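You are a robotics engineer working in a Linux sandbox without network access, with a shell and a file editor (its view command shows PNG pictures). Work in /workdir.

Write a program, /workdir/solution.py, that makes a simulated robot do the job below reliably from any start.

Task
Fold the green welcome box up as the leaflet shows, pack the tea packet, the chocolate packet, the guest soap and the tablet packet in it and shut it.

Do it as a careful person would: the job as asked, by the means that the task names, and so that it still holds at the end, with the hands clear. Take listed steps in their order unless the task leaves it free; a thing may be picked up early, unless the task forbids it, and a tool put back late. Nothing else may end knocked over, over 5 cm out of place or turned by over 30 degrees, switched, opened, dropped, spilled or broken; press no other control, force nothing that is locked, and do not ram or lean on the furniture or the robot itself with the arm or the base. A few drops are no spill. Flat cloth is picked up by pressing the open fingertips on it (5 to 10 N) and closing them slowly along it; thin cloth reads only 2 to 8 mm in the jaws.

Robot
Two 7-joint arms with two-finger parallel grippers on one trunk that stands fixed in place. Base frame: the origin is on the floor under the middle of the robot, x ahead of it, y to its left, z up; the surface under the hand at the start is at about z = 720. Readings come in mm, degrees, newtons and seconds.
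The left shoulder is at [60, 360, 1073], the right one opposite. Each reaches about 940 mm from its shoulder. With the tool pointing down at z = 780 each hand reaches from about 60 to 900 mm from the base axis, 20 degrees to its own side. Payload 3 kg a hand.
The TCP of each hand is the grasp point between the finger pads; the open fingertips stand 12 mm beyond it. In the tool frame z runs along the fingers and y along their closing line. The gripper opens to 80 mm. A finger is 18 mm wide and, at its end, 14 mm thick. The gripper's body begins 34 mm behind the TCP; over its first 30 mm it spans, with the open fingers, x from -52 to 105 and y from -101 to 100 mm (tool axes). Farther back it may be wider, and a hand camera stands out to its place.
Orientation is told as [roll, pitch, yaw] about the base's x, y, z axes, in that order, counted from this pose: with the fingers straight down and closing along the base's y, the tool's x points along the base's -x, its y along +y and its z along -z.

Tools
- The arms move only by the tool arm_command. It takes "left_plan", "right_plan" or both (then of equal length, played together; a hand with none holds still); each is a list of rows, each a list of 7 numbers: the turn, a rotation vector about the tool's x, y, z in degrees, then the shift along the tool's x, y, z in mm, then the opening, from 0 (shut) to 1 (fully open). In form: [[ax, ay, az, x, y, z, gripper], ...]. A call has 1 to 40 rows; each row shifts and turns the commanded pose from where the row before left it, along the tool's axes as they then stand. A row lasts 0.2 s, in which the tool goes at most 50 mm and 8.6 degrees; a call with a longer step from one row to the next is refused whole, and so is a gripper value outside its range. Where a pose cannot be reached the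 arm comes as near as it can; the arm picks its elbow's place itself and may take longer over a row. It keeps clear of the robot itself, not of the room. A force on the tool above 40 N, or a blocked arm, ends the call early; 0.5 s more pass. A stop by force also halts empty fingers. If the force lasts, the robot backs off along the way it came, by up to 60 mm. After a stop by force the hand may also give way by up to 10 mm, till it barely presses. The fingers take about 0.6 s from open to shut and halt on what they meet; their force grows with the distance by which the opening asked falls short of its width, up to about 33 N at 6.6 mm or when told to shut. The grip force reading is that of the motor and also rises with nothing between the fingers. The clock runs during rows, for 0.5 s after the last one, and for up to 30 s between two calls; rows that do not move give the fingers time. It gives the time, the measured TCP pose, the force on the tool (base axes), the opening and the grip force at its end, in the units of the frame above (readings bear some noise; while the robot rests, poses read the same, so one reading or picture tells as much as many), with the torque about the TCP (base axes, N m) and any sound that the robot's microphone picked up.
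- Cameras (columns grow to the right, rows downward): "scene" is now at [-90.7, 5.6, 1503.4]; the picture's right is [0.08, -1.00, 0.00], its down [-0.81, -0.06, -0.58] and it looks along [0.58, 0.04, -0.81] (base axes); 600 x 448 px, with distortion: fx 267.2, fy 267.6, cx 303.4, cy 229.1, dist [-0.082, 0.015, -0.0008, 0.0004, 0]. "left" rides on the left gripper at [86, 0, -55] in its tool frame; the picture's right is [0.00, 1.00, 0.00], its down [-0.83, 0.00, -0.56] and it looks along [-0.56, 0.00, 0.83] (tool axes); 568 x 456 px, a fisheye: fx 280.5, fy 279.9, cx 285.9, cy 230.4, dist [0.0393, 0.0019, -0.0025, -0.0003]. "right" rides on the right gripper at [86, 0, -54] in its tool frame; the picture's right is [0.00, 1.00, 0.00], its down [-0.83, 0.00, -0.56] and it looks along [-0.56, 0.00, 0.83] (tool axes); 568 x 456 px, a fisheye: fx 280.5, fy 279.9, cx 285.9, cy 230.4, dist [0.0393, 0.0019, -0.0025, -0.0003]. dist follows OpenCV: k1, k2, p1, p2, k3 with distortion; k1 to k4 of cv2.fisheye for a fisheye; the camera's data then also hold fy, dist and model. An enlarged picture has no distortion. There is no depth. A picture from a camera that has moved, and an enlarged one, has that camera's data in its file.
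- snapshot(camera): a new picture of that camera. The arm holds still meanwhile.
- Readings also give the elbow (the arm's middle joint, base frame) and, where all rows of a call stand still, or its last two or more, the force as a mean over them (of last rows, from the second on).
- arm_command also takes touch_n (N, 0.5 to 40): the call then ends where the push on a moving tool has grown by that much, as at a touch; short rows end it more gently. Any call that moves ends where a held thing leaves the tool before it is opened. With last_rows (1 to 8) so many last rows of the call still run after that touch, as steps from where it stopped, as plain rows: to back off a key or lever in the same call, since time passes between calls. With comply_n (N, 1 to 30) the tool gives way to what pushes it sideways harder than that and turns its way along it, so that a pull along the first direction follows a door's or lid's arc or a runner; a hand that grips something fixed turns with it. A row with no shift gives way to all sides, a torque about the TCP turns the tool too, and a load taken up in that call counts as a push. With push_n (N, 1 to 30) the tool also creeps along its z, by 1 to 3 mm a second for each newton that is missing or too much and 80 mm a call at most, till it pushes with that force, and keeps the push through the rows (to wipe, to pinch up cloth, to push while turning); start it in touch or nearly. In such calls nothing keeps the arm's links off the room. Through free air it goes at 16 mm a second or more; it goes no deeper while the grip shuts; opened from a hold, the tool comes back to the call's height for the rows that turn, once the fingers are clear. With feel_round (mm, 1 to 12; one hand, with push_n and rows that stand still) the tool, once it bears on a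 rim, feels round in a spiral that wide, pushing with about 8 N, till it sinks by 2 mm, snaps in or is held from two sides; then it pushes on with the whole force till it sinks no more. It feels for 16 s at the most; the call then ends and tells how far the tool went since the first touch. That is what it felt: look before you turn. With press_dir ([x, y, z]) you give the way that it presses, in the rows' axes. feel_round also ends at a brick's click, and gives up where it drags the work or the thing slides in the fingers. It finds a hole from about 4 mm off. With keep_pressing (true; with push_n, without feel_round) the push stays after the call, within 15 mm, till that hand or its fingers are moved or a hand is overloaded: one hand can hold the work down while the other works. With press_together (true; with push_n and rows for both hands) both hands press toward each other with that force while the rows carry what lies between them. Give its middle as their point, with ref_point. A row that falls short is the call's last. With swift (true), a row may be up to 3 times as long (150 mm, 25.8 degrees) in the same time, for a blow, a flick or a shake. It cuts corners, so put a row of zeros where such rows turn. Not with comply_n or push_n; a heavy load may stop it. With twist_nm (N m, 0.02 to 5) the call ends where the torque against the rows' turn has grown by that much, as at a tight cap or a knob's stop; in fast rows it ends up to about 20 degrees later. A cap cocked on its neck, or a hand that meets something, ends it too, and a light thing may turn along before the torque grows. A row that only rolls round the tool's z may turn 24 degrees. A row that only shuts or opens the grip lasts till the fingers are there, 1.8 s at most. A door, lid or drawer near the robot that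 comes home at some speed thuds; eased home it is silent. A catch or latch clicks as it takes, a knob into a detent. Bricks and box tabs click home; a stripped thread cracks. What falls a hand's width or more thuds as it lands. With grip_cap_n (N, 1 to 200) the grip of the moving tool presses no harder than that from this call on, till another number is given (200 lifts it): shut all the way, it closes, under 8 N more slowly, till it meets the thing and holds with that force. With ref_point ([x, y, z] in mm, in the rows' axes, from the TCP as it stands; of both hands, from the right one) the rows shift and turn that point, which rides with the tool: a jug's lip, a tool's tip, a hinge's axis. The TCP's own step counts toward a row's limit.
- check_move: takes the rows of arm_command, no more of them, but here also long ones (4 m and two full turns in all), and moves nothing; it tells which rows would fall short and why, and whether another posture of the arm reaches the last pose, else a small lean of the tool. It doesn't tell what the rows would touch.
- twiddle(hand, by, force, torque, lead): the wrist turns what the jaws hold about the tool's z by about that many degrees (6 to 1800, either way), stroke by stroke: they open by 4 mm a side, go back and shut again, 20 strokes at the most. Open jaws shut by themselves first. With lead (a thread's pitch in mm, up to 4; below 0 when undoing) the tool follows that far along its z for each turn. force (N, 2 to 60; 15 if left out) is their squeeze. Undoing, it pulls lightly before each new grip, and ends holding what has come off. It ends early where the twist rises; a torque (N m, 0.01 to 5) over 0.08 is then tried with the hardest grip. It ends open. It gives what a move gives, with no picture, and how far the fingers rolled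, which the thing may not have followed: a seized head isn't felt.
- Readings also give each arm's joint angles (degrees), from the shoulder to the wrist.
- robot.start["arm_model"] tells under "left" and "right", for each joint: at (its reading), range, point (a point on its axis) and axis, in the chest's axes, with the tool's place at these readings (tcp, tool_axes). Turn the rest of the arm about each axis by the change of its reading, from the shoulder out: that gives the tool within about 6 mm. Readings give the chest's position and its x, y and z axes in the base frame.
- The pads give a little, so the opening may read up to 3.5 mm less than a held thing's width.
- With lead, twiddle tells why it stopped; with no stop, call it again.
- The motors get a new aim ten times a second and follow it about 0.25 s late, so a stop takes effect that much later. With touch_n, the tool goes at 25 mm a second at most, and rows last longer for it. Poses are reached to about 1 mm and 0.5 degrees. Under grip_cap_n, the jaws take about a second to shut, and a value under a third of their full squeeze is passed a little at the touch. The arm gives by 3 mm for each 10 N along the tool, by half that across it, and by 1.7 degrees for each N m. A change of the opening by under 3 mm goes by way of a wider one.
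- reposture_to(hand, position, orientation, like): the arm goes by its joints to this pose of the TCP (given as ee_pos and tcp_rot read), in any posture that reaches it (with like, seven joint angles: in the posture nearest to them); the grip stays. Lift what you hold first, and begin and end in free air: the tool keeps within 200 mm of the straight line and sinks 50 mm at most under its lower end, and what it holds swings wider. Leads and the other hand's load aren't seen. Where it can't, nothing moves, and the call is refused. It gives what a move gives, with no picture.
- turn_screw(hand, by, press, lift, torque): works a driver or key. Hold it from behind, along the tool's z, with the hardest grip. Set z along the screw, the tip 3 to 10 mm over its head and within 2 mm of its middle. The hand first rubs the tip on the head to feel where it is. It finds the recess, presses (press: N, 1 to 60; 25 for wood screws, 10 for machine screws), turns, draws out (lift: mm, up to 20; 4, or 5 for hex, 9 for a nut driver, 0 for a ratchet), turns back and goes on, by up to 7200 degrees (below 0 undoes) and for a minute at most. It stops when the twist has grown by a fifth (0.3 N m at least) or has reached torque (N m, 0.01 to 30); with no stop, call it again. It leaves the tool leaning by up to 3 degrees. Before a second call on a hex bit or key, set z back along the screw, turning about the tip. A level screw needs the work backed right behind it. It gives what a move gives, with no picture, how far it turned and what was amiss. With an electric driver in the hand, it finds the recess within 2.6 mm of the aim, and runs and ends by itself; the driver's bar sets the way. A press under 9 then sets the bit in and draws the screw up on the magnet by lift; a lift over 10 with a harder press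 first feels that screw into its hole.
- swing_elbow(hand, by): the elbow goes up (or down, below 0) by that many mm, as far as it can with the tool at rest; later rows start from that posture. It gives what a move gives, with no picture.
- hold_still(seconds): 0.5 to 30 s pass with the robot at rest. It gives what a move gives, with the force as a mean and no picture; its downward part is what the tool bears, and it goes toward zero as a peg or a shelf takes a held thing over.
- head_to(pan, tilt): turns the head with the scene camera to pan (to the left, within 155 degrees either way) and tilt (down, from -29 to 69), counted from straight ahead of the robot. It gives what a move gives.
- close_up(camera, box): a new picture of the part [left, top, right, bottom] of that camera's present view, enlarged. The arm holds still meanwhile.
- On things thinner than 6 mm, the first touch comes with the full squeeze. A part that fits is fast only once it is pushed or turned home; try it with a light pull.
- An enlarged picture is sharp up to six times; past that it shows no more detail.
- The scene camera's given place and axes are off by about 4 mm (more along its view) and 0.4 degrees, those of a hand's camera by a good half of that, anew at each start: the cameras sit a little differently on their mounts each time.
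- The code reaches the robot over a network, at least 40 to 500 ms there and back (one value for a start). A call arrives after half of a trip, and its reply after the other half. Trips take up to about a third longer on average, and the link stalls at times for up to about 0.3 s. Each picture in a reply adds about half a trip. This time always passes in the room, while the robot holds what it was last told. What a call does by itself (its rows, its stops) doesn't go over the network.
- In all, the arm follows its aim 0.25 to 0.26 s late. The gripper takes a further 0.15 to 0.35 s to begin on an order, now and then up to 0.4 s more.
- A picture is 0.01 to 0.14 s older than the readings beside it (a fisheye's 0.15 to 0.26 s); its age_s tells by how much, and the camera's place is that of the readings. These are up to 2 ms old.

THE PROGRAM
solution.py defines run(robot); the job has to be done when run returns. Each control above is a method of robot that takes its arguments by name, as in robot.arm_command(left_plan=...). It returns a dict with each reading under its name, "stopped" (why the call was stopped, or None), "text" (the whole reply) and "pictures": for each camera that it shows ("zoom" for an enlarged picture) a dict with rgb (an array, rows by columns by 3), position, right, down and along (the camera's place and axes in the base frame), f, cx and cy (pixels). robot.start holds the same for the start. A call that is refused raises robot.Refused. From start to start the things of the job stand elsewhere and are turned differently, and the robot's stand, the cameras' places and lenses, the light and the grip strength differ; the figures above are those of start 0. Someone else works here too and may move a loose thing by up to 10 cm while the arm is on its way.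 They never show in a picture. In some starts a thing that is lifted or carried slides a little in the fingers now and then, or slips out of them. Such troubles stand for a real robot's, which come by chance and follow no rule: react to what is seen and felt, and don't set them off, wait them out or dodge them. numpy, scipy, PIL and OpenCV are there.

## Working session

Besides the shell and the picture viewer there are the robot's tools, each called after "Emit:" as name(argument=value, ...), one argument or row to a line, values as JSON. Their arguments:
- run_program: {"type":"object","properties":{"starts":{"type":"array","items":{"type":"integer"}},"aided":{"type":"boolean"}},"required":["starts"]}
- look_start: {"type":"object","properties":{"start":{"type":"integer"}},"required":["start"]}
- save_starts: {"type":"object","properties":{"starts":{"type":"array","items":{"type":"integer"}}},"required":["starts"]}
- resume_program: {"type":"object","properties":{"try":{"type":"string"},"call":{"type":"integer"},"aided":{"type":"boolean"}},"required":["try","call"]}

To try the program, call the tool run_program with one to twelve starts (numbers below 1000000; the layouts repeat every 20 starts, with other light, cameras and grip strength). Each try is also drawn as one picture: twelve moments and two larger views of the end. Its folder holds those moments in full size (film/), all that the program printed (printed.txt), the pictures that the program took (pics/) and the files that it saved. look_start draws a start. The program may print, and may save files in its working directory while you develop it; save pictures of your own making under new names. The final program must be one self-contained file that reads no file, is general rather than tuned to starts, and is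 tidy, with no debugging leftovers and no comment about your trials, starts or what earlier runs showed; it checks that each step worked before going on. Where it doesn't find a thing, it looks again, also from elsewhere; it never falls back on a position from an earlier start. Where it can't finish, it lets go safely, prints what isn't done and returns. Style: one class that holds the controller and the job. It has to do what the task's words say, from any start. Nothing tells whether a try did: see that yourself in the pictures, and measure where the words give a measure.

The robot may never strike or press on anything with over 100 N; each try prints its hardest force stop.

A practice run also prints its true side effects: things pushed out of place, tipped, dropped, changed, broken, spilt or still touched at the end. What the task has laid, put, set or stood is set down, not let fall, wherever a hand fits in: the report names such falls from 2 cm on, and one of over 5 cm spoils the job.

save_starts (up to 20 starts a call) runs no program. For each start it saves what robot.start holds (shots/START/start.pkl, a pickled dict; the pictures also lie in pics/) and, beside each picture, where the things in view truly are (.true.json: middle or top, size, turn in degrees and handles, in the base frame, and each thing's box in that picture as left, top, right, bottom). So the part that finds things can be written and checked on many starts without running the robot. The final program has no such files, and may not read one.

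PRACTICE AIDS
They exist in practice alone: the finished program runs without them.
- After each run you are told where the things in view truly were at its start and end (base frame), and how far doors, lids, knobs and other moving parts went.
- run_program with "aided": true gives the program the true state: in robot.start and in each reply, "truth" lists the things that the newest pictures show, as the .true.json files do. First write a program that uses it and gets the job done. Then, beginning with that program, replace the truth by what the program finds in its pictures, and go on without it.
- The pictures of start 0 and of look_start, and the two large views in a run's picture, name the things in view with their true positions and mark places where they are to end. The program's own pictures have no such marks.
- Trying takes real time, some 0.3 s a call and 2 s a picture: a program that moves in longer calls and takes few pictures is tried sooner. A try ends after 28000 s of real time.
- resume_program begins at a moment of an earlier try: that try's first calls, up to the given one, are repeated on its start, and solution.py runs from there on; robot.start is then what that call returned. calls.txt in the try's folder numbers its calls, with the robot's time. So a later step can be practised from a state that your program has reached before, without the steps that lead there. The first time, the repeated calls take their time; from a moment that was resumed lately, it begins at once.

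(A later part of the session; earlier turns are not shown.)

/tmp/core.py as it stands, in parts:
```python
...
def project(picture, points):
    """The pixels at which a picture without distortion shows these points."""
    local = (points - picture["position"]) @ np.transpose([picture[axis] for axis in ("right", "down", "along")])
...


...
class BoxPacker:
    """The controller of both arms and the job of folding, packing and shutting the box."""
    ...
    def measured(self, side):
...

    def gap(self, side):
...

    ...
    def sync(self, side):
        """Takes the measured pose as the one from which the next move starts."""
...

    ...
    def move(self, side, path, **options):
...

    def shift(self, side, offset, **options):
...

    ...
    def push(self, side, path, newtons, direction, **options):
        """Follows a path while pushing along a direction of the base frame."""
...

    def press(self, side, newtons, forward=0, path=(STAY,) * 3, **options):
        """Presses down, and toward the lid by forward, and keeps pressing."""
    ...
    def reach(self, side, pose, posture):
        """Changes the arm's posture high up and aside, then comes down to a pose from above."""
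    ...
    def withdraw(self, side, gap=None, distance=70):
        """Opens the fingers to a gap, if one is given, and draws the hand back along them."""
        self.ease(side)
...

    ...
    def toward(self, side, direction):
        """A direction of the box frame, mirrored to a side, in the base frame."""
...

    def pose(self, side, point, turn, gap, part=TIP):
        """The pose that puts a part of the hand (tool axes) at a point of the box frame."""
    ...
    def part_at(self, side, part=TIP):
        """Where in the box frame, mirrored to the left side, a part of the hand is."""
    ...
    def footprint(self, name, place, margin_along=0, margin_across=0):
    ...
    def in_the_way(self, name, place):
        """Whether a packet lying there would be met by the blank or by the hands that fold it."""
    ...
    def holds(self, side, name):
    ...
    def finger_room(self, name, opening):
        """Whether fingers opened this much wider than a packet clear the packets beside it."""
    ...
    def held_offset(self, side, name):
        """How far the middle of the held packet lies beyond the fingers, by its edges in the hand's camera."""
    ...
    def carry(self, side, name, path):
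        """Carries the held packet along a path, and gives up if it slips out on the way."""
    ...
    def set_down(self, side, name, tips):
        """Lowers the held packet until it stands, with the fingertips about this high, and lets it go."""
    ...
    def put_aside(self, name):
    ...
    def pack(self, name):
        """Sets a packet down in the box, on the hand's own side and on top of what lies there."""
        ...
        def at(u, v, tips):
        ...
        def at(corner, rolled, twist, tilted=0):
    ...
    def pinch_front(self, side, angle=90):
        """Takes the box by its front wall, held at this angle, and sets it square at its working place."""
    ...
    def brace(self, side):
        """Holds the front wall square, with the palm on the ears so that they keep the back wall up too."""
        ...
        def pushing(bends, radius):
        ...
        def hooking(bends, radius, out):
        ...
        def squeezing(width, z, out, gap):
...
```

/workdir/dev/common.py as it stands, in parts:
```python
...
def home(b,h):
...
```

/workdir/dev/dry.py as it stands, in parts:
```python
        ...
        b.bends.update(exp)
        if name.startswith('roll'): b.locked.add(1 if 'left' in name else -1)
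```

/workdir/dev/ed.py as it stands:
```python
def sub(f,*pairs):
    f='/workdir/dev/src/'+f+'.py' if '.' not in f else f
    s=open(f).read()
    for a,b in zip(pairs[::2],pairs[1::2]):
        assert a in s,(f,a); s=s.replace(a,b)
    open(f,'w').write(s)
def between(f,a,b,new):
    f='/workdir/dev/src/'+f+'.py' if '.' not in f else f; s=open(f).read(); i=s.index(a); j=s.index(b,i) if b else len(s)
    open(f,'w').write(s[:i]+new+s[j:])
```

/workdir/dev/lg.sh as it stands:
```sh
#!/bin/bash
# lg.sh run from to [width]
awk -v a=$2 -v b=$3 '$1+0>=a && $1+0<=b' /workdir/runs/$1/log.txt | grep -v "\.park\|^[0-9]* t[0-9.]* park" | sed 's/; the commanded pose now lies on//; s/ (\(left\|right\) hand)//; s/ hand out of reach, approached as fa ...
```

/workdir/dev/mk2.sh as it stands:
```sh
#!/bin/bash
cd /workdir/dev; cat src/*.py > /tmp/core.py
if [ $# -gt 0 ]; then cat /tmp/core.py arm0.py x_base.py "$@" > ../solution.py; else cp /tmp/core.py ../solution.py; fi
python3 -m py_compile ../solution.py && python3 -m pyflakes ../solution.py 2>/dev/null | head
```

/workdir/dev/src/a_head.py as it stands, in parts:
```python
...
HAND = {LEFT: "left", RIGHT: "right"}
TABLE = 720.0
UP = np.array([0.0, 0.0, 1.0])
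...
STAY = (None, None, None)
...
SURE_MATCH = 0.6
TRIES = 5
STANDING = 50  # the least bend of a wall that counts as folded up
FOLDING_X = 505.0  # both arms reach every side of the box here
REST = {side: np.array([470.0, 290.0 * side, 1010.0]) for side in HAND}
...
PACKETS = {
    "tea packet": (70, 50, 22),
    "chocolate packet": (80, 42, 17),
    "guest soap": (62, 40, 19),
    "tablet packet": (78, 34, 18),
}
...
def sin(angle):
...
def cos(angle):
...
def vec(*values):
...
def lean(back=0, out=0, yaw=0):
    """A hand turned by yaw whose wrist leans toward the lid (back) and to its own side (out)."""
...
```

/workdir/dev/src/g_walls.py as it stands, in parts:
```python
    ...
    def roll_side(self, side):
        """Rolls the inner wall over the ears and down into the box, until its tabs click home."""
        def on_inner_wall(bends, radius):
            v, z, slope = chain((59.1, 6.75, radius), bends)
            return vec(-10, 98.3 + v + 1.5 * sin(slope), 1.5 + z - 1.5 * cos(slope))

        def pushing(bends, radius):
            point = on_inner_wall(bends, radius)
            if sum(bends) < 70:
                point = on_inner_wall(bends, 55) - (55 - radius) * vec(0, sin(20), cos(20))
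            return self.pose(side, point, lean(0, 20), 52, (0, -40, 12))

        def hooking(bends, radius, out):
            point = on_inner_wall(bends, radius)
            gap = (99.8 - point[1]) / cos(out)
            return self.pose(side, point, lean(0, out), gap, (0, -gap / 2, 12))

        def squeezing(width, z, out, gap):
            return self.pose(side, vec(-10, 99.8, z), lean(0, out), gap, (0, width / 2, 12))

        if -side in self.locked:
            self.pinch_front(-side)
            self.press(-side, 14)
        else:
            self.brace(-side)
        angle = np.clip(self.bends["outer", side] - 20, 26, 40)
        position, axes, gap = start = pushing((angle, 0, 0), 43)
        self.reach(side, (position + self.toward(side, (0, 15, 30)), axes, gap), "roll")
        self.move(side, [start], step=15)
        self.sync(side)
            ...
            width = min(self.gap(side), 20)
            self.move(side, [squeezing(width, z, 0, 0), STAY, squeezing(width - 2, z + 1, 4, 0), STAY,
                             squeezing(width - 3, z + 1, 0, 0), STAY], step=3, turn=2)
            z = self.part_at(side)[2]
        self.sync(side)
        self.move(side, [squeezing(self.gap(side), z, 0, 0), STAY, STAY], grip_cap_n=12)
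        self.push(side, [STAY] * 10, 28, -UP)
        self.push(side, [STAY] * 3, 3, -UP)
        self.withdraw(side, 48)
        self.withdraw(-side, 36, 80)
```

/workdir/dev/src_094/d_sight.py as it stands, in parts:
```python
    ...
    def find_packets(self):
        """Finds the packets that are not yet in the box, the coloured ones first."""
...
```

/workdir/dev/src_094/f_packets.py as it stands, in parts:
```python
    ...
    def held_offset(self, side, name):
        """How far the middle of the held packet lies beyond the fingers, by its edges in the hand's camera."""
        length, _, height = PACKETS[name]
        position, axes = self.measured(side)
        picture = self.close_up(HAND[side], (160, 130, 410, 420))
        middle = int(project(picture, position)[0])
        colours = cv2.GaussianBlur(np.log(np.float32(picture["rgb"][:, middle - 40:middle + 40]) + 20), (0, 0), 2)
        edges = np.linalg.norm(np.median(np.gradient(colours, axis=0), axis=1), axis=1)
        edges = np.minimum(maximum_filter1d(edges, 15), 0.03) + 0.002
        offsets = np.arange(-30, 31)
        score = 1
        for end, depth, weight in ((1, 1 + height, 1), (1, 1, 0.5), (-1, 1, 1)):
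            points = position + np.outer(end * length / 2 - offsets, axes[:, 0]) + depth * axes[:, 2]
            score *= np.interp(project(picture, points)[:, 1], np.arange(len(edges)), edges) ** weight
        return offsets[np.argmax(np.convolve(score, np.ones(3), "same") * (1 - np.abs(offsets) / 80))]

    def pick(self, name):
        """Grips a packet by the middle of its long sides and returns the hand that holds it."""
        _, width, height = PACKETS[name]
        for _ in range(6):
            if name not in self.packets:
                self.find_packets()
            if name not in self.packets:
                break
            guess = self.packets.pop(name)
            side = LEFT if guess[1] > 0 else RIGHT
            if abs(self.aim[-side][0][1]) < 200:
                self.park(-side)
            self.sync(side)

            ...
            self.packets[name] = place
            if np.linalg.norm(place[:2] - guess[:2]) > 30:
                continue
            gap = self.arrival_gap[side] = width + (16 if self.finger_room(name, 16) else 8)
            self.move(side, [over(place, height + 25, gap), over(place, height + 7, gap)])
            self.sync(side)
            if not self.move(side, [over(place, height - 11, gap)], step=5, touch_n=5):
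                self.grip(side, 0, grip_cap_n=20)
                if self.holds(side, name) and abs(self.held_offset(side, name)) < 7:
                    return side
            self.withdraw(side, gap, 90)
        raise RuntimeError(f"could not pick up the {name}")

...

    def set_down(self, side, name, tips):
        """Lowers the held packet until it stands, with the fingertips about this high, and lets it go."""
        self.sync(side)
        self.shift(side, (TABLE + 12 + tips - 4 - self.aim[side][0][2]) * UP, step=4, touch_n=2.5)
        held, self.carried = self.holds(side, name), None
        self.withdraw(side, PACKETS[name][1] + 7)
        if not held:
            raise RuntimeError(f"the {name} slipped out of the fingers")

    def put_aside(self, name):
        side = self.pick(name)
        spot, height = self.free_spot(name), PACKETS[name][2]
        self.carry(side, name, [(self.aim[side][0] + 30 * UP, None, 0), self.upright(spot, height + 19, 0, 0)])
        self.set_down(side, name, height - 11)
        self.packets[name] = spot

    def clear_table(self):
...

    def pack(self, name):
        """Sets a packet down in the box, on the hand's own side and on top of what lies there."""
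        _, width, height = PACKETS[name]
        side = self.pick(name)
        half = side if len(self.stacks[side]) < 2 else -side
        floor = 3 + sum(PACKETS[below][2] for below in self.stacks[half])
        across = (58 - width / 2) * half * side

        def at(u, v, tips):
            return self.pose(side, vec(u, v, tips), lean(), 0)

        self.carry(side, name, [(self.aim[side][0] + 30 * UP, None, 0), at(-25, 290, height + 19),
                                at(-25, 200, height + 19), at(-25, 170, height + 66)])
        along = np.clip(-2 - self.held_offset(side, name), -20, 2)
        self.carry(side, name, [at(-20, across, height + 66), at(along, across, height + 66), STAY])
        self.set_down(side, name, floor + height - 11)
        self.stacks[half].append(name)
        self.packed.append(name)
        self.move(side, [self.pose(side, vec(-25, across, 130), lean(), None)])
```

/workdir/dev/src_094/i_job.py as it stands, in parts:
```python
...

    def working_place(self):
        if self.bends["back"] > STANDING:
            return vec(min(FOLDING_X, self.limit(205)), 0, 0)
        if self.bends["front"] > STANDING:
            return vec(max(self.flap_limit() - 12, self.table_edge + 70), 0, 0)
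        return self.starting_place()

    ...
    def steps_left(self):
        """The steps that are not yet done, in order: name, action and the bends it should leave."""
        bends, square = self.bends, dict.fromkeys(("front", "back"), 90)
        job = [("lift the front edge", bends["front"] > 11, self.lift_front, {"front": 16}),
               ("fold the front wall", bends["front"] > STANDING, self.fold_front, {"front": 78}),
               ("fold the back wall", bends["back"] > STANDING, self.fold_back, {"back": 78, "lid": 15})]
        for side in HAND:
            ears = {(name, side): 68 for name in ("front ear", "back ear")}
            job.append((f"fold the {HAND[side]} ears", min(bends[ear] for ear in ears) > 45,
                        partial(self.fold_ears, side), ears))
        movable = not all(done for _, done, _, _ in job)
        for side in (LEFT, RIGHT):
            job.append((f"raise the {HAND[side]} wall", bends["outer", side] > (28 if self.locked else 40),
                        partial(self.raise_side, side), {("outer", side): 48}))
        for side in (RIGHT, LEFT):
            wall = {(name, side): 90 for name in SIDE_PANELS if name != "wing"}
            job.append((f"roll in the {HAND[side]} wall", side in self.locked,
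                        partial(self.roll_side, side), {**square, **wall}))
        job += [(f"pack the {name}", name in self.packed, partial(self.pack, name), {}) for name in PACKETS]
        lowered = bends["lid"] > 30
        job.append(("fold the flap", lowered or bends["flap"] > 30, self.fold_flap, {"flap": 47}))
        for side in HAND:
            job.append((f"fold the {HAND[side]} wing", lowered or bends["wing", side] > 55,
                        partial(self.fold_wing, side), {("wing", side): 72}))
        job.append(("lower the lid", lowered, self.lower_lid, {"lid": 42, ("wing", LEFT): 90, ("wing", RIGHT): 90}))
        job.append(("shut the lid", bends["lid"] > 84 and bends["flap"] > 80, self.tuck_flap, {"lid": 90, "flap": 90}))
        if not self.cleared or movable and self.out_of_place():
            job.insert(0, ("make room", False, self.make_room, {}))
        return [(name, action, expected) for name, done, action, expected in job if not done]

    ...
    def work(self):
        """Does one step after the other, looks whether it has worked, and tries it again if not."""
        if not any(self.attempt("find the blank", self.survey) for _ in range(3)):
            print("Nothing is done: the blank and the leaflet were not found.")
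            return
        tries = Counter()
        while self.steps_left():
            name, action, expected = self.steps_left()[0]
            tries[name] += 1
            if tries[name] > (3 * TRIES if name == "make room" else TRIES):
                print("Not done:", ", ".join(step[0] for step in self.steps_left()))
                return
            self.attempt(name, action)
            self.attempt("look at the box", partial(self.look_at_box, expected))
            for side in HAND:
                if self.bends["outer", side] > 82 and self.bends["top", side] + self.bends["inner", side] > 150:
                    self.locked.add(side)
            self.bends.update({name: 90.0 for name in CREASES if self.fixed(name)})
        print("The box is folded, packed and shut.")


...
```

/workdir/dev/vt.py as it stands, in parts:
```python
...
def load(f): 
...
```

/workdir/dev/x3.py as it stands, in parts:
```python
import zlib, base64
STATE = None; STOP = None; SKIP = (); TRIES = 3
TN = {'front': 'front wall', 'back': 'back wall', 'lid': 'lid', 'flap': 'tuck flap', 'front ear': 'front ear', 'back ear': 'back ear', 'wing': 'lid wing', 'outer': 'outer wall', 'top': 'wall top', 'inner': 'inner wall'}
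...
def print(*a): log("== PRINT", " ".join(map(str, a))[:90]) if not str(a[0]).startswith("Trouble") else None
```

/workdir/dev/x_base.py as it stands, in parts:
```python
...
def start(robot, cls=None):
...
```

```bash
cd /workdir/dev; grep -n "while " src/*.py; cat src/e_room.py; for s in 42 44 46 49 51 53 54; do grep "== END" ../runs/095_start$s/log.txt; done
```

```text
src/c_motion.py:107:        """Follows a path while pushing along a direction of the base frame."""
src/f_packets.py:88:        while True:
src/f_packets.py:93:            while crowding:
src/i_job.py:68:            print(f"Trouble while trying to {name}: {trouble}")
src/i_job.py:78:        while self.steps_left():

    # ---- Making room

    def leaflet_room(self, points):
        """How far the nearest of these points of the table lies in front of the leaflet."""
        foot, away = self.leaflet
        return ((foot - points) @ away).min()

    def limit(self, behind):
        """How far ahead the box may lie if a hand is to reach this far behind its middle."""
        foot, away = self.leaflet
        return min((foot - vec(behind, v)) @ away / away[0] for v in (-120, 80))

    def flap_limit(self):
        return min(420, self.limit(325))

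    def starting_place(self):
        """Where the blank leaves room for a finger at its front edge, and behind its flap if it can."""
        return vec(max(self.flap_limit() - 12, self.table_edge + 138), 0, 0)

    def slide_path(self, goal):
        """The places of the flat blank on its way to the goal, clear of the leaflet."""
        start = vec(*self.place[:2], wrap(self.place[2]))
        first, last = placed(BLANK_MIDDLE, start), placed(BLANK_MIDDLE, goal)
        count = int(max(np.linalg.norm(last - first) / 12, abs(goal[2] - start[2]) / 3)) + 3
        path = [start]
        for t in steps(0, count, 1) / count:
            yaw = start[2] + t * (goal[2] - start[2])
            middle = first + t * (last - first)
            place = vec(*placed(-BLANK_MIDDLE, vec(*middle, yaw)), yaw)
            wanted = min(15, 150 * t + self.leaflet_room(placed(BLANK_HULL, start)))
            place[:2] -= self.leaflet[1] * max(0, wanted - self.leaflet_room(placed(BLANK_HULL, place)))
            path.append(place)
        return path

    @staticmethod
    def finger_beside(push_point, place, clearance):
        """The spot of the shut fingertips beside a push point of a blank that lies at this place."""
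        point, normals = push_point
        in_room = placed(normals, vec(0, 0, place[2]))
        return placed(point, place) - (np.abs(in_room) @ (9, 14) + clearance) @ in_room

    def pushable(self, pair, path):
        """How many steps of a path the left and the right fingertips can drive from two push points."""
        wrenches = []
        for point, normals in pair:
            arm = (point - BLANK_MIDDLE) / FRICTION_RADIUS
            for x, y in np.vstack([placed(normals, vec(0, 0, slant)) for slant in (-11, 11)]):
                wrenches.append((x, y, arm[0] * y - arm[1] * x, 0.06))  # the last term rules out squeezing
        for count, (now, then) in enumerate(zip(path, path[1:])):
            slide = placed(placed(BLANK_MIDDLE, then) - placed(BLANK_MIDDLE, now), vec(0, 0, -now[2]))
            twist = vec(*slide, FRICTION_RADIUS * np.radians(then[2] - now[2]))
            if nnls(np.transpose(wrenches), np.r_[twist, 0])[1] > 0.13 * np.linalg.norm(twist):
                return count
            for place in (now, then):
                left, right = spots = np.array([self.finger_beside(point, place, 0) for point in pair])
                if (left[1] - right[1] < 130 or np.linalg.norm(left - right) < 270 or left[1] < -20 or right[1] > 60
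                        or spots[:, 0].min() < max(240, self.table_edge + 8) or self.leaflet_room(spots) < 40):
                    return count
        return len(path) - 1

    def best_stroke(self):
        """The push points and the path that bring the blank nearest to its starting place."""
        goal = self.starting_place()
        yaw = wrap(self.place[2])
        middle, wanted = placed(BLANK_MIDDLE, self.place), placed(BLANK_MIDDLE, goal)
        strokes = []
        for end in (goal, vec(*placed(-BLANK_MIDDLE, vec(*middle, 0)), 0),
                    vec(*placed(-BLANK_MIDDLE, vec(*wanted, yaw)), yaw)):
            path = self.slide_path(end)
            for pair in permutations(PUSH_POINTS, 2):
                part = path[:self.pushable(pair, path) + 1]
                left_over = np.hypot(np.linalg.norm(placed(BLANK_MIDDLE, part[-1]) - wanted),
                                     FRICTION_RADIUS * np.radians(part[-1][2]))
                strokes.append((left_over - 2 * sum(len(normals) for _, normals in pair) * (len(part) > 1), pair, part))
        return min(strokes, key=lambda stroke: stroke[0])[1:]

    def slide_blank(self):
        """Pushes the flat blank by its edges, with the shut fingertips just over the table."""
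        pair, path = self.best_stroke()
        if len(path) < 2:
            raise RuntimeError("no way to push the blank")
        points = dict(zip((LEFT, RIGHT), pair))
        heights = {}

        def beside(side, place, clearance, height):
            return self.upright(self.finger_beside(points[side], place, clearance), height, 0, 0)

        self.arrival_gap = dict.fromkeys(HAND, 0)
        self.move_both({side: [beside(side, path[0], 6, 160), beside(side, path[0], 6, 14), STAY] for side in HAND})
        for side in HAND:
            self.sync(side)
            self.move(side, [beside(side, path[0], 6, 5)], step=5)
            self.shift(side, -9 * UP, step=0.8, touch_n=1.5)
            heights[side] = self.measured(side)[0][2] - 12 - TABLE + 1
        if max(heights.values()) < 3:
            for first in range(0, len(path), 4):
                self.move_both({side: [beside(side, place, 2.5, heights[side]) for place in path[first:first + 4]]
                                for side in HAND}, step=3.5)
                self.place = path[first:first + 4][-1]
                for side in HAND:
                    self.sync(side)
        self.move_both({side: [beside(side, self.place, 5, 4), beside(side, self.place, 5, 60)] for side in HAND})

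    def footprint(self, name, place, margin_along=0, margin_across=0):
        length, width, _ = PACKETS[name]
        return placed(rectangle(length / 2 + margin_along, width / 2 + margin_across), place)

    def in_the_way(self, name, place):
        """Whether a packet lying there would be met by the blank or by the hands that fold it."""
        outline = self.footprint(name, place, 20, 20)
        return abs(place[1]) < 305 or any(overlap(outline, placed(BLANK_HULL, blank))
                                          for blank in self.slide_path(self.starting_place())[::3])

    def free_spot(self, name):
        """The nearest place aside where a packet can lie and be picked up again."""
        now = self.packets[name]
        side = LEFT if now[1] > 0 else RIGHT
        spots = [vec(x, y * side, 0) for y in (335, 370, 405) for x in np.arange(self.table_edge + 90, 740, 15)]
        for spot in sorted(spots, key=lambda spot: np.linalg.norm(spot[:2] - now[:2])):
            crowded = any(overlap(self.footprint(name, spot, 15, 35), self.footprint(other, place))
                          or overlap(self.footprint(name, spot), self.footprint(other, place, 15, 35))
                          for other, place in self.packets.items() if other != name)
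            by_leaflet = side == RIGHT and self.leaflet_room(spot[None, :2]) < 120
            if not crowded and not by_leaflet and not self.in_the_way(name, spot):
                return spot
        raise RuntimeError(f"no free place for the {name}")
== END t1140 real 1314
== END t970 real 1143
== END t975 real 1178
== END t884 real 1051
== END t1147 real 1336
== END t988 real 1205
== END t1349 real 1458
```

```bash
cd /workdir/dev; f(){ echo "## $1"; ./lg.sh 095_start$1 $2 $3 400 | sed 's/ \(le\|ri\)\(frea\|baea\):[0-9]*//g; s/ frwa:9[0-9]//; s/ li:[0-9]*//; s/t[0-9.]* roll_side //; s/STOP/S/; s/\(le\|ri\)liwi:[-0-9]*//g; s/wa:/:/g; s/wato/to/g' | grep -v "reposture\|close_up\|reach" | sed "s/ $4\(ou\|in\|to\):[0-9]*//g" | cut -c1-135; }; f 44 286 300 le; f 46 277 287 le; f 53 288 298 le; f 49 306 320 le; f 51 295 305 le; f 42 292 301 le
```

```text
## 44
286 brace r[99.2 -49.3 195.8] F[0 0 0] g0.0 ba:90 B(507,0,0)
287 brace r[1.2 -198.4 258.7] F[0 0 0] g0.0 ba:90 B(508,0,0)
292 r[-10.8 -234.4 39.3] F[0 0 0] g52.3 ba:90 riou:48 B(508,0,0)
293 r[-9.7 -78.5 64.5] F[0 0 2] g48.0 riin:13 riou:90 rito:65 B(508,0,0)
294 r[-10.3 -82.2 29.9] F[0 1 0] g37.6 riin:72 riou:90 rito:69 B(508,1,0)
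295 r[-9.5 -88.2 22.3] F[1 2 1] g23.7 riin:86 riou:89 rito:76 B(508,1,0)
296 r[-10.2 -93 24.3] F[0 -4 -2] g8.8 riin:114 riou:90 rito:66 B(508,2,0)
297 r[-10.4 -93.7 23.9] F[-1 1 -1] g9.0 riin:113 riou:90 rito:66 B(508,1,0)
298 r[-8.5 -93.6 17.8] F[-8 -3 30] g9.1 riin:112 riou:90 rito:68 B(509,1,0)
299 r[-8.5 -93.7 17.9] F[1 2 3] g9.1 riin:112 riou:90 rito:68 B(509,1,0)
300 withdraw r[-8.9 -93.8 18.2] F[0 0 5] g48.2 riin:90 riou:90 rito:67 B(509,1,0)
## 46
279 r[-11.2 -236.5 35.2] F[-1 1 0] g51.8 ba:89 riou:48 B(506,2,0)
280 r[-8.9 -78 65 ] F[1 0 2] g48.2 riin:12 riou:90 rito:64 B(507,2,0)
281 r[-9.1 -81.1 30.3] F[0 1 2] g37.8 riin:68 riou:89 rito:73 B(507,2,0)
282 r[-9.7 -87.8 22.4] F[0 1 -1] g21.8 riin:88 riou:90 rito:76 B(507,2,0)
283 r[-9.5 -92.3 25.8] F[0 -1 -3] g9.1 riin:115 riou:90 rito:65 B(507,3,0)
284 r[-10.3 -93.3 25.1] F[1 4 0] g8.9 riin:114 riou:90 rito:65 B(507,2,0)
285 r[-8.6 -93.6 17.8] F[-5 -4 26] g9.0 riin:111 riou:90 rito:69 B(507,2,0)
286 r[-8.6 -93.6 17.9] F[3 2 1] g9.0 riin:111 riou:90 rito:69 B(507,2,0)
287 withdraw r[-9.1 -93.5 18.8] F[0 0 2] g48.6 riin:93 riou:89 rito:63 B(507,2,0)
## 53
290 r[-10.1 -235.6 37.9] F[0 0 1] g51.6 ba:89 riou:48 B(506,1,0)
291 r[-9.6 -75.8 64.6] F[0 1 1] g48.7 riin:12 riou:90 rito:66 B(506,1,0)
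292 r[-9.7 -80.9 30 ] F[1 2 1] g35.6 riin:72 riou:90 rito:70 B(506,2,0)
293 r[-10.3 -87.7 22.1] F[0 3 0] g23.7 riin:92 riou:90 rito:70 B(507,2,0)
294 r[-9.4 -92.8 25.2] F[-1 -4 -3] g9.1 riin:113 riou:90 rito:66 B(508,2,0)
295 r[-9.6 -93 24.8] F[-1 -1 -2] g9.3 riin:113 riou:90 rito:66 B(508,2,0)
296 r[-8 -93.1 18 ] F[-6 -7 29] g9.5 riin:112 riou:90 rito:68 B(508,2,0)
297 r[-8.4 -93.2 18 ] F[2 -2 3] g9.3 riin:112 riou:90 rito:68 B(508,2,0)
298 withdraw r[-8.5 -93.1 18.9] F[0 0 1] g48.1 riin:96 riou:89 rito:60 B(508,2,0)
## 49
306 brace r[99.8 -50.3 195.4] F[1 1 1] g0.0 ba:89 B(507,1,0)
307 brace r[1.3 -199 259.9] F[0 0 0] g0.0 ba:89 B(508,1,0)
312 r[-10.1 -234.7 36.2] F[0 0 1] g51.5 ba:89 riou:48 B(508,1,0)
313 r[-8.4 -79 66.2] F[0 0 2] g48.9 riin:11 riou:90 rito:64 B(508,1,0)
314 r[-7.7 -81.4 31 ] F[0 2 1] g37.8 riin:55 riou:88 rito:83 B(508,1,0)
315 r[-8.4 -88.6 23 ] F[1 3 -1] g24.2 riin:64 riou:89 rito:96 B(508,1,0)
316 r[-8.6 -94.3 25.8] F[1 0 0] g9.2 S 4: F passed its limit at 40 N (the readings riin:104 riou:90 rito:76 B(509,1,0)
317 withdraw r[-8.3 -93 25.8] F[0 0 0] g52.4 riin:103 riou:90 rito:76 B(509,0,0)
318 withdraw r[-8.3 -94.8 96.3] F[0 0 0] g52.4 riin:103 riou:90 rito:76 B(509,0,0)
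## 51
297 r[-11 -236.6 36.1] F[0 0 0] g52.3 ba:90 riou:49 B(508,0,0)
298 r[-10 -77.3 65.8] F[0 -1 2] g49.0 riin:12 riou:90 rito:64 B(508,0,0)
299 r[-9.2 -81.6 32.4] F[2 -2 4] g35.6 riin:70 riou:90 rito:69 B(508,0,0)
300 r[-10 -87.7 23.4] F[0 1 2] g22.0 riin:83 riou:90 rito:79 B(508,1,0)
301 r[-9.4 -93.7 24.6] F[1 -2 0] g9.3 S 3: F passed its limit at 40 N (the readings riin:107 riou:90 rito:74 B(510,2,0)
302 withdraw r[-9.6 -91.9 24.6] F[0 0 0] g52.0 riin:106 riou:90 rito:73 B(509,1,0)
303 withdraw r[-9.3 -92.9 95.7] F[0 0 0] g52.0 riin:106 riou:90 rito:73 B(509,1,0)
## 42
293 r[-7.9 -237.4 37.2] F[0 0 1] g51.6 ba:89 riou:47 B(487,0,0)
294 r[-10.4 -77.7 65.1] F[1 0 2] g48.7 riin:11 riou:90 rito:66 B(489,2,1)
295 r[-10 -81.8 29.6] F[-1 2 2] g36.7 riin:40 riou:90 rito:99 B(489,2,1)
296 r[-9.8 -86.3 22 ] F[1 4 2] g24.2 riin:60 riou:90 rito:99 B(488,2,1)
297 r[-10.7 -93.7 25.5] F[-1 -4 0] g9.1 riin:110 riou:90 rito:70 B(489,1,0)
298 r[-10 -94.1 24.8] F[-1 -1 1] g9.5 riin:109 riou:90 rito:71 B(489,1,0)
299 r[-8.1 -93.8 15.7] F[-8 -7 27] g9.4 heard: click, click riin:92 riou:90 rito:89 B(489,1,0)
300 r[-8.2 -93.9 15.8] F[1 -3 2] g9.3 riin:91 riou:90 rito:89 B(489,1,0)
301 withdraw r[-9.2 -93 15.8] F[0 0 4] g48.6 riin:91 riou:90 rito:89 B(489,1,0)
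```

```bash
cd /workdir/dev; grep "packets\|offset" ../runs/095_start54/log.txt | cut -c1-150 | sed -n '1,9p;28,34p'; ./lg.sh 095_start54 570 581 130 | sed 's/ [a-z]*:[0-9]*//g'; echo; ./lg.sh 095_start42 119 122 140; ./lg.sh 095_start44 94 100 140; sed -n '/^def match_packet/,/^def [a-z]/p' src/b_pictures.py | head -50
```

```text
==   packets tea [598. 396.  12.] cho [641. 223.  24.] tab [ 632. -378.  100.] gue [ 623. -277.  164.]
24 close_up right make_room.held_offset
     offset 0.0 ('true -0.4', 0, True)
34 close_up left make_room.held_offset
     offset 13.0 ('true -0.7', 0, True)
42 close_up left make_room.held_offset
     offset 17.0 ('true -1.5', 0, True)
50 close_up left make_room.held_offset
     offset 19.0 ('true -0.2', 0, True)
     offset 14.0 ('true -1.2', 0, True)
==   packets tea [598. 396.  12.] cho [636. 232.  24.] tab [ 632. -378.  100.] gue [ 532. -334.    0.]
153 close_up left make_room.held_offset
     offset 15.0 ('true -2.4', 0, True)
161 close_up left make_room.held_offset
     offset 16.0 ('true 0.8', 0, True)
169 close_up left make_room.held_offset
570 pick l[208.5 330.8 130.3] F[0 1 0] g80.2 B(505,2,0)
571 close_up left pack.pick
572 pick l[209.7 335.6 24.2] F[0 0 1] g57.9 B(505,2,0)
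573 pick l[209.2 335.8 6.3] F[-1 0 1] g57.9 B(505,2,0)
574 pick l[209.3 335.6 6.3] F[0 0 1] g41.7 B(505,2,0)
575 close_up left pack.held_offset
576 withdraw l[209.3 335.6 6.3] F[0 0 -1] g57.6 B(505,2,0)
577 withdraw l[208.4 336.8 96.9] F[0 1 0] g57.6 B(505,2,0)
578 pick l[208.2 334.6 130.3] F[0 0 0] g79.8 B(505,2,0)
579 close_up left pack.pick
580 pick l[211.6 337.6 23.7] F[0 0 0] g58.2 B(505,2,0)
581 pick l[210.9 337.7 4.8] F[0 0 0] g58.2 B(505,2,0)

119 withdraw l[282.9 -11.3 18.7] F[0 0 1] g59.8 B(359,3,-1)
120 withdraw l[300.6 8.5 84.4] F[-1 0 0] g59.8 B(359,3,-1)
122 reposture l[470 290.1 1010.4] F[0 0 -1] g59.8 J[12 -18 -2 148 -1 50 10] frwa:76 B(359,2,-1)
94 t203.5 lift_front l[-129.6 24.1 14.8] F[1 0 -1] g0.0 frwa:4 B(413,-1,0)
95 t204.8 lift_front l[-127.8 25.1 1.8] F[0 -1 0] g0.0 frwa:4 B(413,-1,0)
96 drag l[-126.1 25.1 1.8] F[-8 0 1] g0.0 frwa:4 B(413,-1,0)
97 drag l[-112.3 25.5 36 ] F[-5 0 0] g0.0 frwa:41 B(413,0,0)
98 t211.3 lift_front l[-136.6 25.1 71.4] F[-1 0 0] g0.0 frwa:15 B(413,0,0)
99 ease r[22.2 1.3 6.7] F[-1 -1 0] g79.9 STOP 2: F passed its limit at 40 N (the reading frwa:15 B(413,-1,0)
100 withdraw l[-136.4 25.1 71.1] F[0 0 -1] g0.0 frwa:15 B(413,-1,0)
def match_packet(picture, name, spot, reach, allowed=lambda spots: 1):
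    """The score and the place of the best match for a packet within reach of a spot of the table."""
    length, width, height = PACKETS[name]
    best = 0, None
    for yaw in range(0, 180, 4):
        score = 1
        for level in (0, height):
            view, spots = overhead(picture, vec(*spot[:2], yaw), reach + 50, level)
            colours = cv2.GaussianBlur(np.log(np.float32(view) + 20), (0, 0), 0.6)
            toward_camera = placed(picture["position"][:2] - spots, vec(0, 0, -yaw))
            for axis, (apart, long) in enumerate(((length, width), (width, length))):
                contrast = np.minimum(np.linalg.norm(np.gradient(colours, axis=axis), axis=2) / 0.12, 1)
                line = cv2.blur(contrast, (long // 2, 1)[::1 - 2 * axis]) + 0.01
                low, high = np.roll(line, apart // 4, axis), np.roll(line, apart // 4 - apart // 2, axis)
                score *= low * high if level else 0.2 + 0.8 * np.where(toward_camera[..., axis] < 0, low, high)
        top, around = (width // 2, length // 2), (width // 2 + 12, length // 2 + 12)
        shares = {other: cv2.blur(tinted(view, other), around if other == name else top) for other in TINTS}
        if name in TINTS:
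            own = np.minimum(shares.pop(name) / 0.06, 1)
        else:
            own = cv2.blur(view[..., 1], top) > 0.65 * np.median(view[..., 1])
        foreign = sum(shares.values()) + cv2.blur(greenness(view), top) / 3
        score = (score ** 0.2 * own * np.maximum(1 - 4 * foreign, 0) * allowed(spots))[25:-25, 25:-25]
        row, column = np.unravel_index(score.argmax(), score.shape)
        if score[row, column] > best[0]:
            best = score[row, column], vec(*spots[row + 25, column + 25], yaw)
    return best
```

```bash
cd /workdir/dev; cat > t27.py <<'E'
from vt import *
import glob
class R: start=pickle.load(open('/workdir/shots/0/start.pkl','rb'))
b=BoxPacker(R); tiles=[]; rows=[]
for f in sorted(glob.glob('/workdir/runs/09[15]_start*/p*_[lr]*.pkl')):
    p=pickle.load(open(f,'rb'))
    if 'held_offset' not in p['who'] or not p['truth']: continue
    side=1 if p['cam']=='left' else -1; b.reading=p['reading']; pos,ax=b.measured(side)
    T=[t for t in p['truth'] if t['name'] in PACKETS and np.linalg.norm(pos[:2]-t['centre'][:2])<35]
    if not T: continue
    t=T[0]; b.close_up=lambda *a:p
    est=b.held_offset(side,t['name']); true=(pos[:2]-t['centre'][:2])@ax[:2,0]
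    rows.append((f[14:-4],t['name'][:3],est,true,pos[2]-720))
    if abs(est-true)>4 and len(tiles)<40: tiles.append(cv2.resize(p['rgb'],(250,290)))
e=np.array([r[2]-r[3] for r in rows]); print(len(e),'bad',(abs(e)>4).sum(),'true max',np.sort([abs(r[3]) for r in rows])[-6:].round())
print([(r[0][7:],r[1],int(r[2]),round(r[3]),round(r[4])) for r in rows if abs(r[2]-r[3])>4][::4])
if tiles: cv2.imwrite('/workdir/all.png',np.hstack(tiles[::max(1,len(tiles)//4)][:4])[...,::-1])
E
./mk2.sh; python3 t27.py
```

```text
78 bad 41 true max [5. 5. 6. 6. 6. 6.]
[('rt27/p045_right', 'gue', 0, 5, 20), ('rt49/p054_right', 'gue', 1, 6, 19), ('rt54/p042_left', 'cho', 17, -2, 17), ('rt54/p074_left', 'cho', 18, 0, 18), ('rt54/p119_left', 'cho', 16, 0, 18), ('rt54/p161_left', 'cho', 16, 1, 19), ('rt54/p583_left', 'cho', 18, 0, 17), ('rt54/p615_left', 'cho', 17, -2, 18), ('rt54/p652_left', 'cho', 19, 0, 18), ('rt54/p689_left', 'cho', 20, 0, 16), ('rt54/p721_left', 'cho', 18, 3, 18)]
```

View /workdir/all.png

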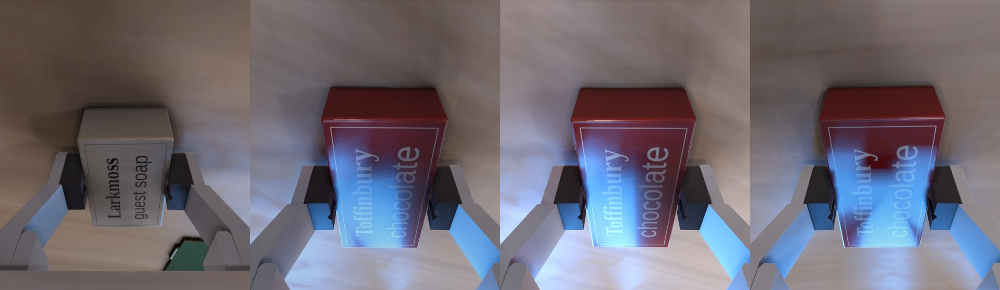

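```bash
cd /workdir/dev; cat > /tmp/e.py <<'E'
import sys; sys.path.insert(0,'/workdir/dev')
from ed import *
sub('a_head','TRIES = 5\n','TRIES = 5\nPATIENCE = 2400  # seconds after which no further step is begun\n')
sub('f_packets','''        edges = np.minimum(maximum_filter1d(edges, 15), 0.03) + 0.002
        offsets = np.arange(-30, 31)
        score = 1
        for end, depth, weight in ((1, 1 + height, 1), (1, 1, 0.5), (-1, 1, 1)):
            points = position + np.outer(end * length / 2 - offsets, axes[:, 0]) + depth * axes[:, 2]
            score *= np.interp(project(picture, points)[:, 1], np.arange(len(edges)), edges) ** weight
''','''        edges = np.minimum(maximum_filter1d(edges, 15), 0.03) + 0.004
        offsets = np.arange(-30, 31)

        def edge_at(along, depth):
            points = position + np.outer(along - offsets, axes[:, 0]) + depth * axes[:, 2]
            return np.interp(project(picture, points)[:, 1], np.arange(len(edges)), edges)

        beyond = np.max([edge_at(length / 2 + more, 1 + height) for more in range(7, 23, 2)], axis=0)
        score = edge_at(length / 2, 1 + height) * edge_at(-length / 2, 1) * np.sqrt(edge_at(length / 2, 1)) / beyond
''','''        for _ in range(6):
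            if name not in self.packets:
                self.find_packets()''','''        for attempt in range(6):
            if name not in self.packets:
                self.find_packets()''','and abs(self.held_offset(side, name)) < 7:','and (attempt > 2 or abs(self.held_offset(side, name)) < 8):')
between('f_packets','    def set_down(','    def put_aside(','''    def lower(self, side, tips):
        """Lowers the held packet until it stands; tells whether the fingertips are then as low as expected."""
        self.sync(side)
        self.shift(side, (TABLE + 12 + tips - 4 - self.aim[side][0][2]) * UP, step=4, touch_n=2.5)
        return self.aim[side][0][2] < TABLE + 12 + tips + 9

    def release(self, side, name):
        held, self.carried = self.holds(side, name), None
        self.withdraw(side, PACKETS[name][1] + 7)
        return held

''')
sub('f_packets','''        self.set_down(side, name, height - 11)
        self.packets[name] = spot
''','''        self.lower(side, height - 11)
        if self.release(side, name):
            self.packets[name] = spot
''')
between('f_packets','        while True:','    def pack(','''        moved = Counter()
        for _ in range(3 * len(PACKETS)):
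            if len(self.packets) < len(PACKETS):
                self.find_packets()
            crowding = [name for name, place in self.packets.items() if self.in_the_way(name, place) and moved[name] < 2]
            if not crowding:
                return
            name = max(crowding, key=lambda name: (self.finger_room(name, 16), abs(self.packets[name][1])))
            self.put_aside(name)
            moved[name] += 1
            if len(crowding) == 1:
                self.find_packets()

''')
sub('f_packets','''        along = np.clip(-2 - self.held_offset(side, name), -20, 2)
        self.carry(side, name, [at(-20, across, height + 66), at(along, across, height + 66), STAY])
        self.set_down(side, name, floor + height - 11)
''','''        seen = np.clip(-2 - self.held_offset(side, name), -20, 2)
        self.carry(side, name, [at(-20, across, height + 66)])
        for along in (seen, -2, -12, -20, 2):
            self.carry(side, name, [at(along, across, height + 66), STAY])
            if self.lower(side, floor + height - 11) or not self.holds(side, name):
                break
            self.carry(side, name, [at(along, across, height + 66)])
        else:
            self.carry(side, name, [at(-25, 200, height + 66), at(-25, 320, height + 19)])
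            raise RuntimeError(f"the {name} does not go into the box")
        self.release(side, name)
''','''    def pack(self, name):
        """Sets a packet down in the box, on the hand's own side and on top of what lies there."""
''','''    def pack(self, name):
        """Sets a packet down in the box, on the hand's own side and on top of what lies there.

        A packet that has slid in the fingers may come down on a wall; then it is lifted and aimed anew."""
''')
sub('e_room','''    def in_the_way(self, name, place):''','''    def in_the_way(self, name, place, margin=20):''','self.footprint(name, place, 20, 20)','self.footprint(name, place, margin, margin)','not self.in_the_way(name, spot):','not self.in_the_way(name, spot, 28):')
between('g_walls','        if -side in self.locked:\n','        self.withdraw(side, 48)','''        def cradling(angle, gap):
            point = vec(-10, 98.3 + 48 * cos(angle) + 1.5 * sin(angle), 1.5 + 48 * sin(angle) - 1.5 * cos(angle))
            return self.pose(side, point, lean(0, 30), gap, (0, gap / 2, 12))

        outer = self.bends["outer", side]
        if self.locked or outer > 80:
            self.pinch_front(-side)
            self.press(-side, 14)
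        else:
            self.brace(-side)
        angle = np.clip(outer - 20, 26, 40)
        if self.bends["top", side] + self.bends["inner", side] > 40:
            path = [cradling(bend, 80) for bend in (angle + 8, 60, 75, 90)] + [cradling(90, 55), STAY]
        else:
            path = [pushing(bends, 43) for bends in ((angle, 0, 0), (angle + 9, 1, 1), (50, 4, 4), (65, 8, 8),
                                                     (80, 10, 10), (92, 12, 12), (92, 30, 15))]
            path += [pushing((92, 45, 18), 47), hooking((90, 60, 20), 39, 20), STAY]
        self.reach(side, (path[0][0] + self.toward(side, (0, 15, 30)), *path[0][1:]), "roll")
        self.move(side, path[:1], step=15)
        self.sync(side)
        self.move(side, path[1:], step=10)
        self.bends.update({("top", side): 48, ("inner", side): 40})
        self.move(side, [hooking((90, 62, 14), 12, 20), STAY, STAY], step=4)
        self.move(side, [hooking((90, 88, 14), 11, 20), hooking((90, 114, 14), 10, 20), STAY, STAY], step=3)
        self.move(side, [hooking((90, 98, 25), 26, 15), hooking((90, 94, 38), 42, 9), hooking((90, 90, 50), 42, 3),
                         STAY], step=4, turn=3)
        self.move(side, [squeezing(31, 22, 0, 31), STAY, squeezing(24, 22, 0, 24)], step=4)
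        for z in (24, 26, 28, 30):
            self.move(side, [squeezing(13, z, 0, 0), STAY, STAY, squeezing(12, z + 1, 2, 0), STAY,
                             squeezing(11, z + 1, 0, 0), STAY], step=3, turn=2)
            if self.gap(side) < 11.5:
                break
        else:
            raise RuntimeError("the inner wall does not come up to the ears")
        self.sync(side)
        self.move(side, [squeezing(self.gap(side), self.part_at(side)[2], 0, 0), STAY, STAY], grip_cap_n=10)
        for rocking in (0, 2, 4):
            axes, along = self.aim[side][1], self.axes()[:, 0]
            rock = [(None, Rotation.from_rotvec(turn * rocking * along, degrees=True).as_matrix() @ axes, None)
                    for turn in (1, 1, -1, -1, 0)]
            self.push(side, [STAY] * 5 + rock, 28 + rocking / 2, -UP, turn=2)
            self.push(side, [STAY] * 3, 3, -UP)
            if self.clicks > 1:
                break
        if self.clicks:
            self.locked.add(side)
            self.clicks = 0
''')
sub('g_walls','''until its tabs click home."""''','''until its tabs click home.

        The top crease is bent first, from close by: left stiff, it would keep the tabs out of their slots."""''')
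sub('i_job','''    def working_place(self):
        if self.bends["back"] > STANDING:''','''    def sides_begun(self):
        """Whether a side wall is up, which hides the ears and may push the other walls outward."""
        return max(self.bends["outer", side] for side in HAND) > 25

    def working_place(self):
        if self.bends["back"] > STANDING or self.sides_begun():''','''        movable = not all(done for _, done, _, _ in job)
''','''        if self.sides_begun():
            job = []
        movable = not all(done for _, done, _, _ in job)
''','(28 if self.locked else 40)','(28 if self.locked else 36)','''            for side in HAND:
                if self.bends["outer", side] > 82 and self.bends["top", side] + self.bends["inner", side] > 150:
                    self.locked.add(side)
''','','''if tries[name] > (3 * TRIES if name == "make room" else TRIES):''','''if tries[name] > (3 * TRIES if name == "make room" else TRIES) or self.reading["t"] > PATIENCE:''')
E
python3 /tmp/e.py; sed -i 's/; TRIES = 3//' x3.py; sed -i "s/if name.startswith('roll'): b.locked/b.clicks=0\n        if name.startswith('roll'): b.locked/" dry.py; ./mk2.sh; python3 t27.py; python3 dry.py 2>&1 | grep "roll\|pack the tea\|Err\|line"; sed -n '/def fixed/,/def calibrate/p;/def look_at_box/,/def survey/p' src/d_sight.py | head -70
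```

```text
78 bad 22 true max [5. 5. 6. 6. 6. 6.]
[('rt27/p045_right', 'gue', 0, 5, 20), ('rt49/p034_right', 'gue', -1, 6, 21), ('rt54/p103_left', 'cho', 22, 5, 18), ('rt54/p615_left', 'cho', 17, -2, 18), ('rt54/p668_left', 'cho', 19, 0, 17), ('rt54/p713_left', 'cho', 20, 0, 17)]
roll in the right wall -276 {'wr': 260, 'el': -438, 'm1': (9, 4), 'm-1': (25, 4), 'err': 0, 'fast': 21, 'rows': 222}
roll in the left wall -261 {'wr': 261, 'el': -421, 'm1': (25, 4), 'm-1': (21, 4), 'err': 0, 'fast': 14, 'rows': 165}
  File "/workdir/dev/dry.py", line 42, in <module>
  File "<string>", line 1009, in pack
RuntimeError: the tea packet does not go into the box
    def look_at_box(self, expected=None):
        """Measures the box's place and bends, both for a step that has worked and for one that has not."""
        self.park(LEFT, RIGHT)
        expected = expected or {}
        guesses = [(self.bends, ())] + [({**self.bends, **expected}, moved) for moved in ((), expected) if expected]
        for _ in range(3):
            picture, before = self.head_look(self.place[:2] + (90, 0), 105), self.place
            self.place, self.bends = min((self.fit_box(picture, *guess) for guess in guesses),
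                                         key=lambda found: self.misfit(picture, *found, 2))
            if np.linalg.norm(self.place[:2] - before[:2]) < 25:
                break
        self.place[2] = wrap(self.place[2])

    def fixed(self, crease):
    def fixed(self, crease):
        """Whether a locked side wall holds this crease square."""
        """Whether a locked side wall holds this crease square."""
        if crease in ("front", "back"):
        if crease in ("front", "back"):
            return len(self.locked) == 2
            return len(self.locked) == 2
        return isinstance(crease, tuple) and crease[0] != "wing" and crease[1] in self.locked
        return isinstance(crease, tuple) and crease[0] != "wing" and crease[1] in self.locked


    def calibrate(self):
    def calibrate(self):
        """Takes the head camera's mounting error from two opposite hand-camera views of the blank."""
        for _ in range(4):
            middle = placed(BLANK_MIDDLE, self.place)
            before = self.fit_blank(self.head_look(middle, 100), self.place)
            views = []
            for yaws in ((50,), (-40, -130)):
                turns = [spin("zy", yaw, 15) @ FINGERS_DOWN for yaw in yaws]
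                self.move(LEFT, [(vec(*middle, 1120) - axes @ HAND_CAMERA, axes, 80) for axes in turns] + [STAY],
                          step=49)
                views.append(self.fit_blank(self.close_up("left", (110, 20, 460, 285)), before))
            self.raise_hands()
            picture, place = self.head_look(middle, 100), np.mean(views, 0)
            self.place = self.fit_blank(picture, self.guess_place(picture, {}, range(-60, 61, 10)))
            if np.abs(self.place - before).max() < 2 and np.abs(views[0] - views[1]).max() < 20:
                self.place = place
                self.head_error = fit(
                    lambda error, scale: mismatch(picture, draw_box(corrected(picture, error), place, {}), scale),
                    np.zeros(6), (1, 1, 1, 0.3, 0.3, 0.3), (0, 0, 0, 5, 5, 5))
                return
        raise RuntimeError("the cameras do not agree on where the blank lies")

    def find_table_edge(self, picture):
        """Finds where the bright table top ends toward the robot."""
        view, spots = overhead(picture, vec(260, 0, 0), 260)
        brightness = np.percentile(view[60:200, :, 1], 75, axis=1)
        dark = np.flatnonzero(brightness[:-10] < 0.7 * brightness[10:])
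        if not len(dark):
            raise RuntimeError("the table's edge is not in view")
        self.table_edge = spots[60 + dark[-1], 0, 0] + 3

    def find_leaflet(self, picture):
        """Finds the leaflet's foot, which runs just below its drawing of the box from above."""
        view, spots = overhead(picture, vec(700, -50, 0), 450, cell=3)
        _, labels, stats, _ = cv2.connectedComponentsWithStats(np.uint8(cv2.blur(greenness(view), (3, 3)) > 0.5))
        patches = [spots[labels == label] for label, area in enumerate(stats[:, cv2.CC_STAT_AREA]) if 500 < area < 4000]
        lowest = sorted(patches, key=lambda patch: patch[:, 0].min())[:2]
        if len(lowest) < 2:
            raise RuntimeError("the leaflet is not in view")
        edges = []
        for yaw in range(-30, 31):
            view, spots = overhead(picture, vec(*max(lowest, key=len).mean(0), yaw), 100, cell=1)
            rise = np.diff(greenness(view[:100, 50:150]).mean(1))
            edges.append((np.sum(rise ** 2), yaw, spots[rise.argmax(), 100]))
```

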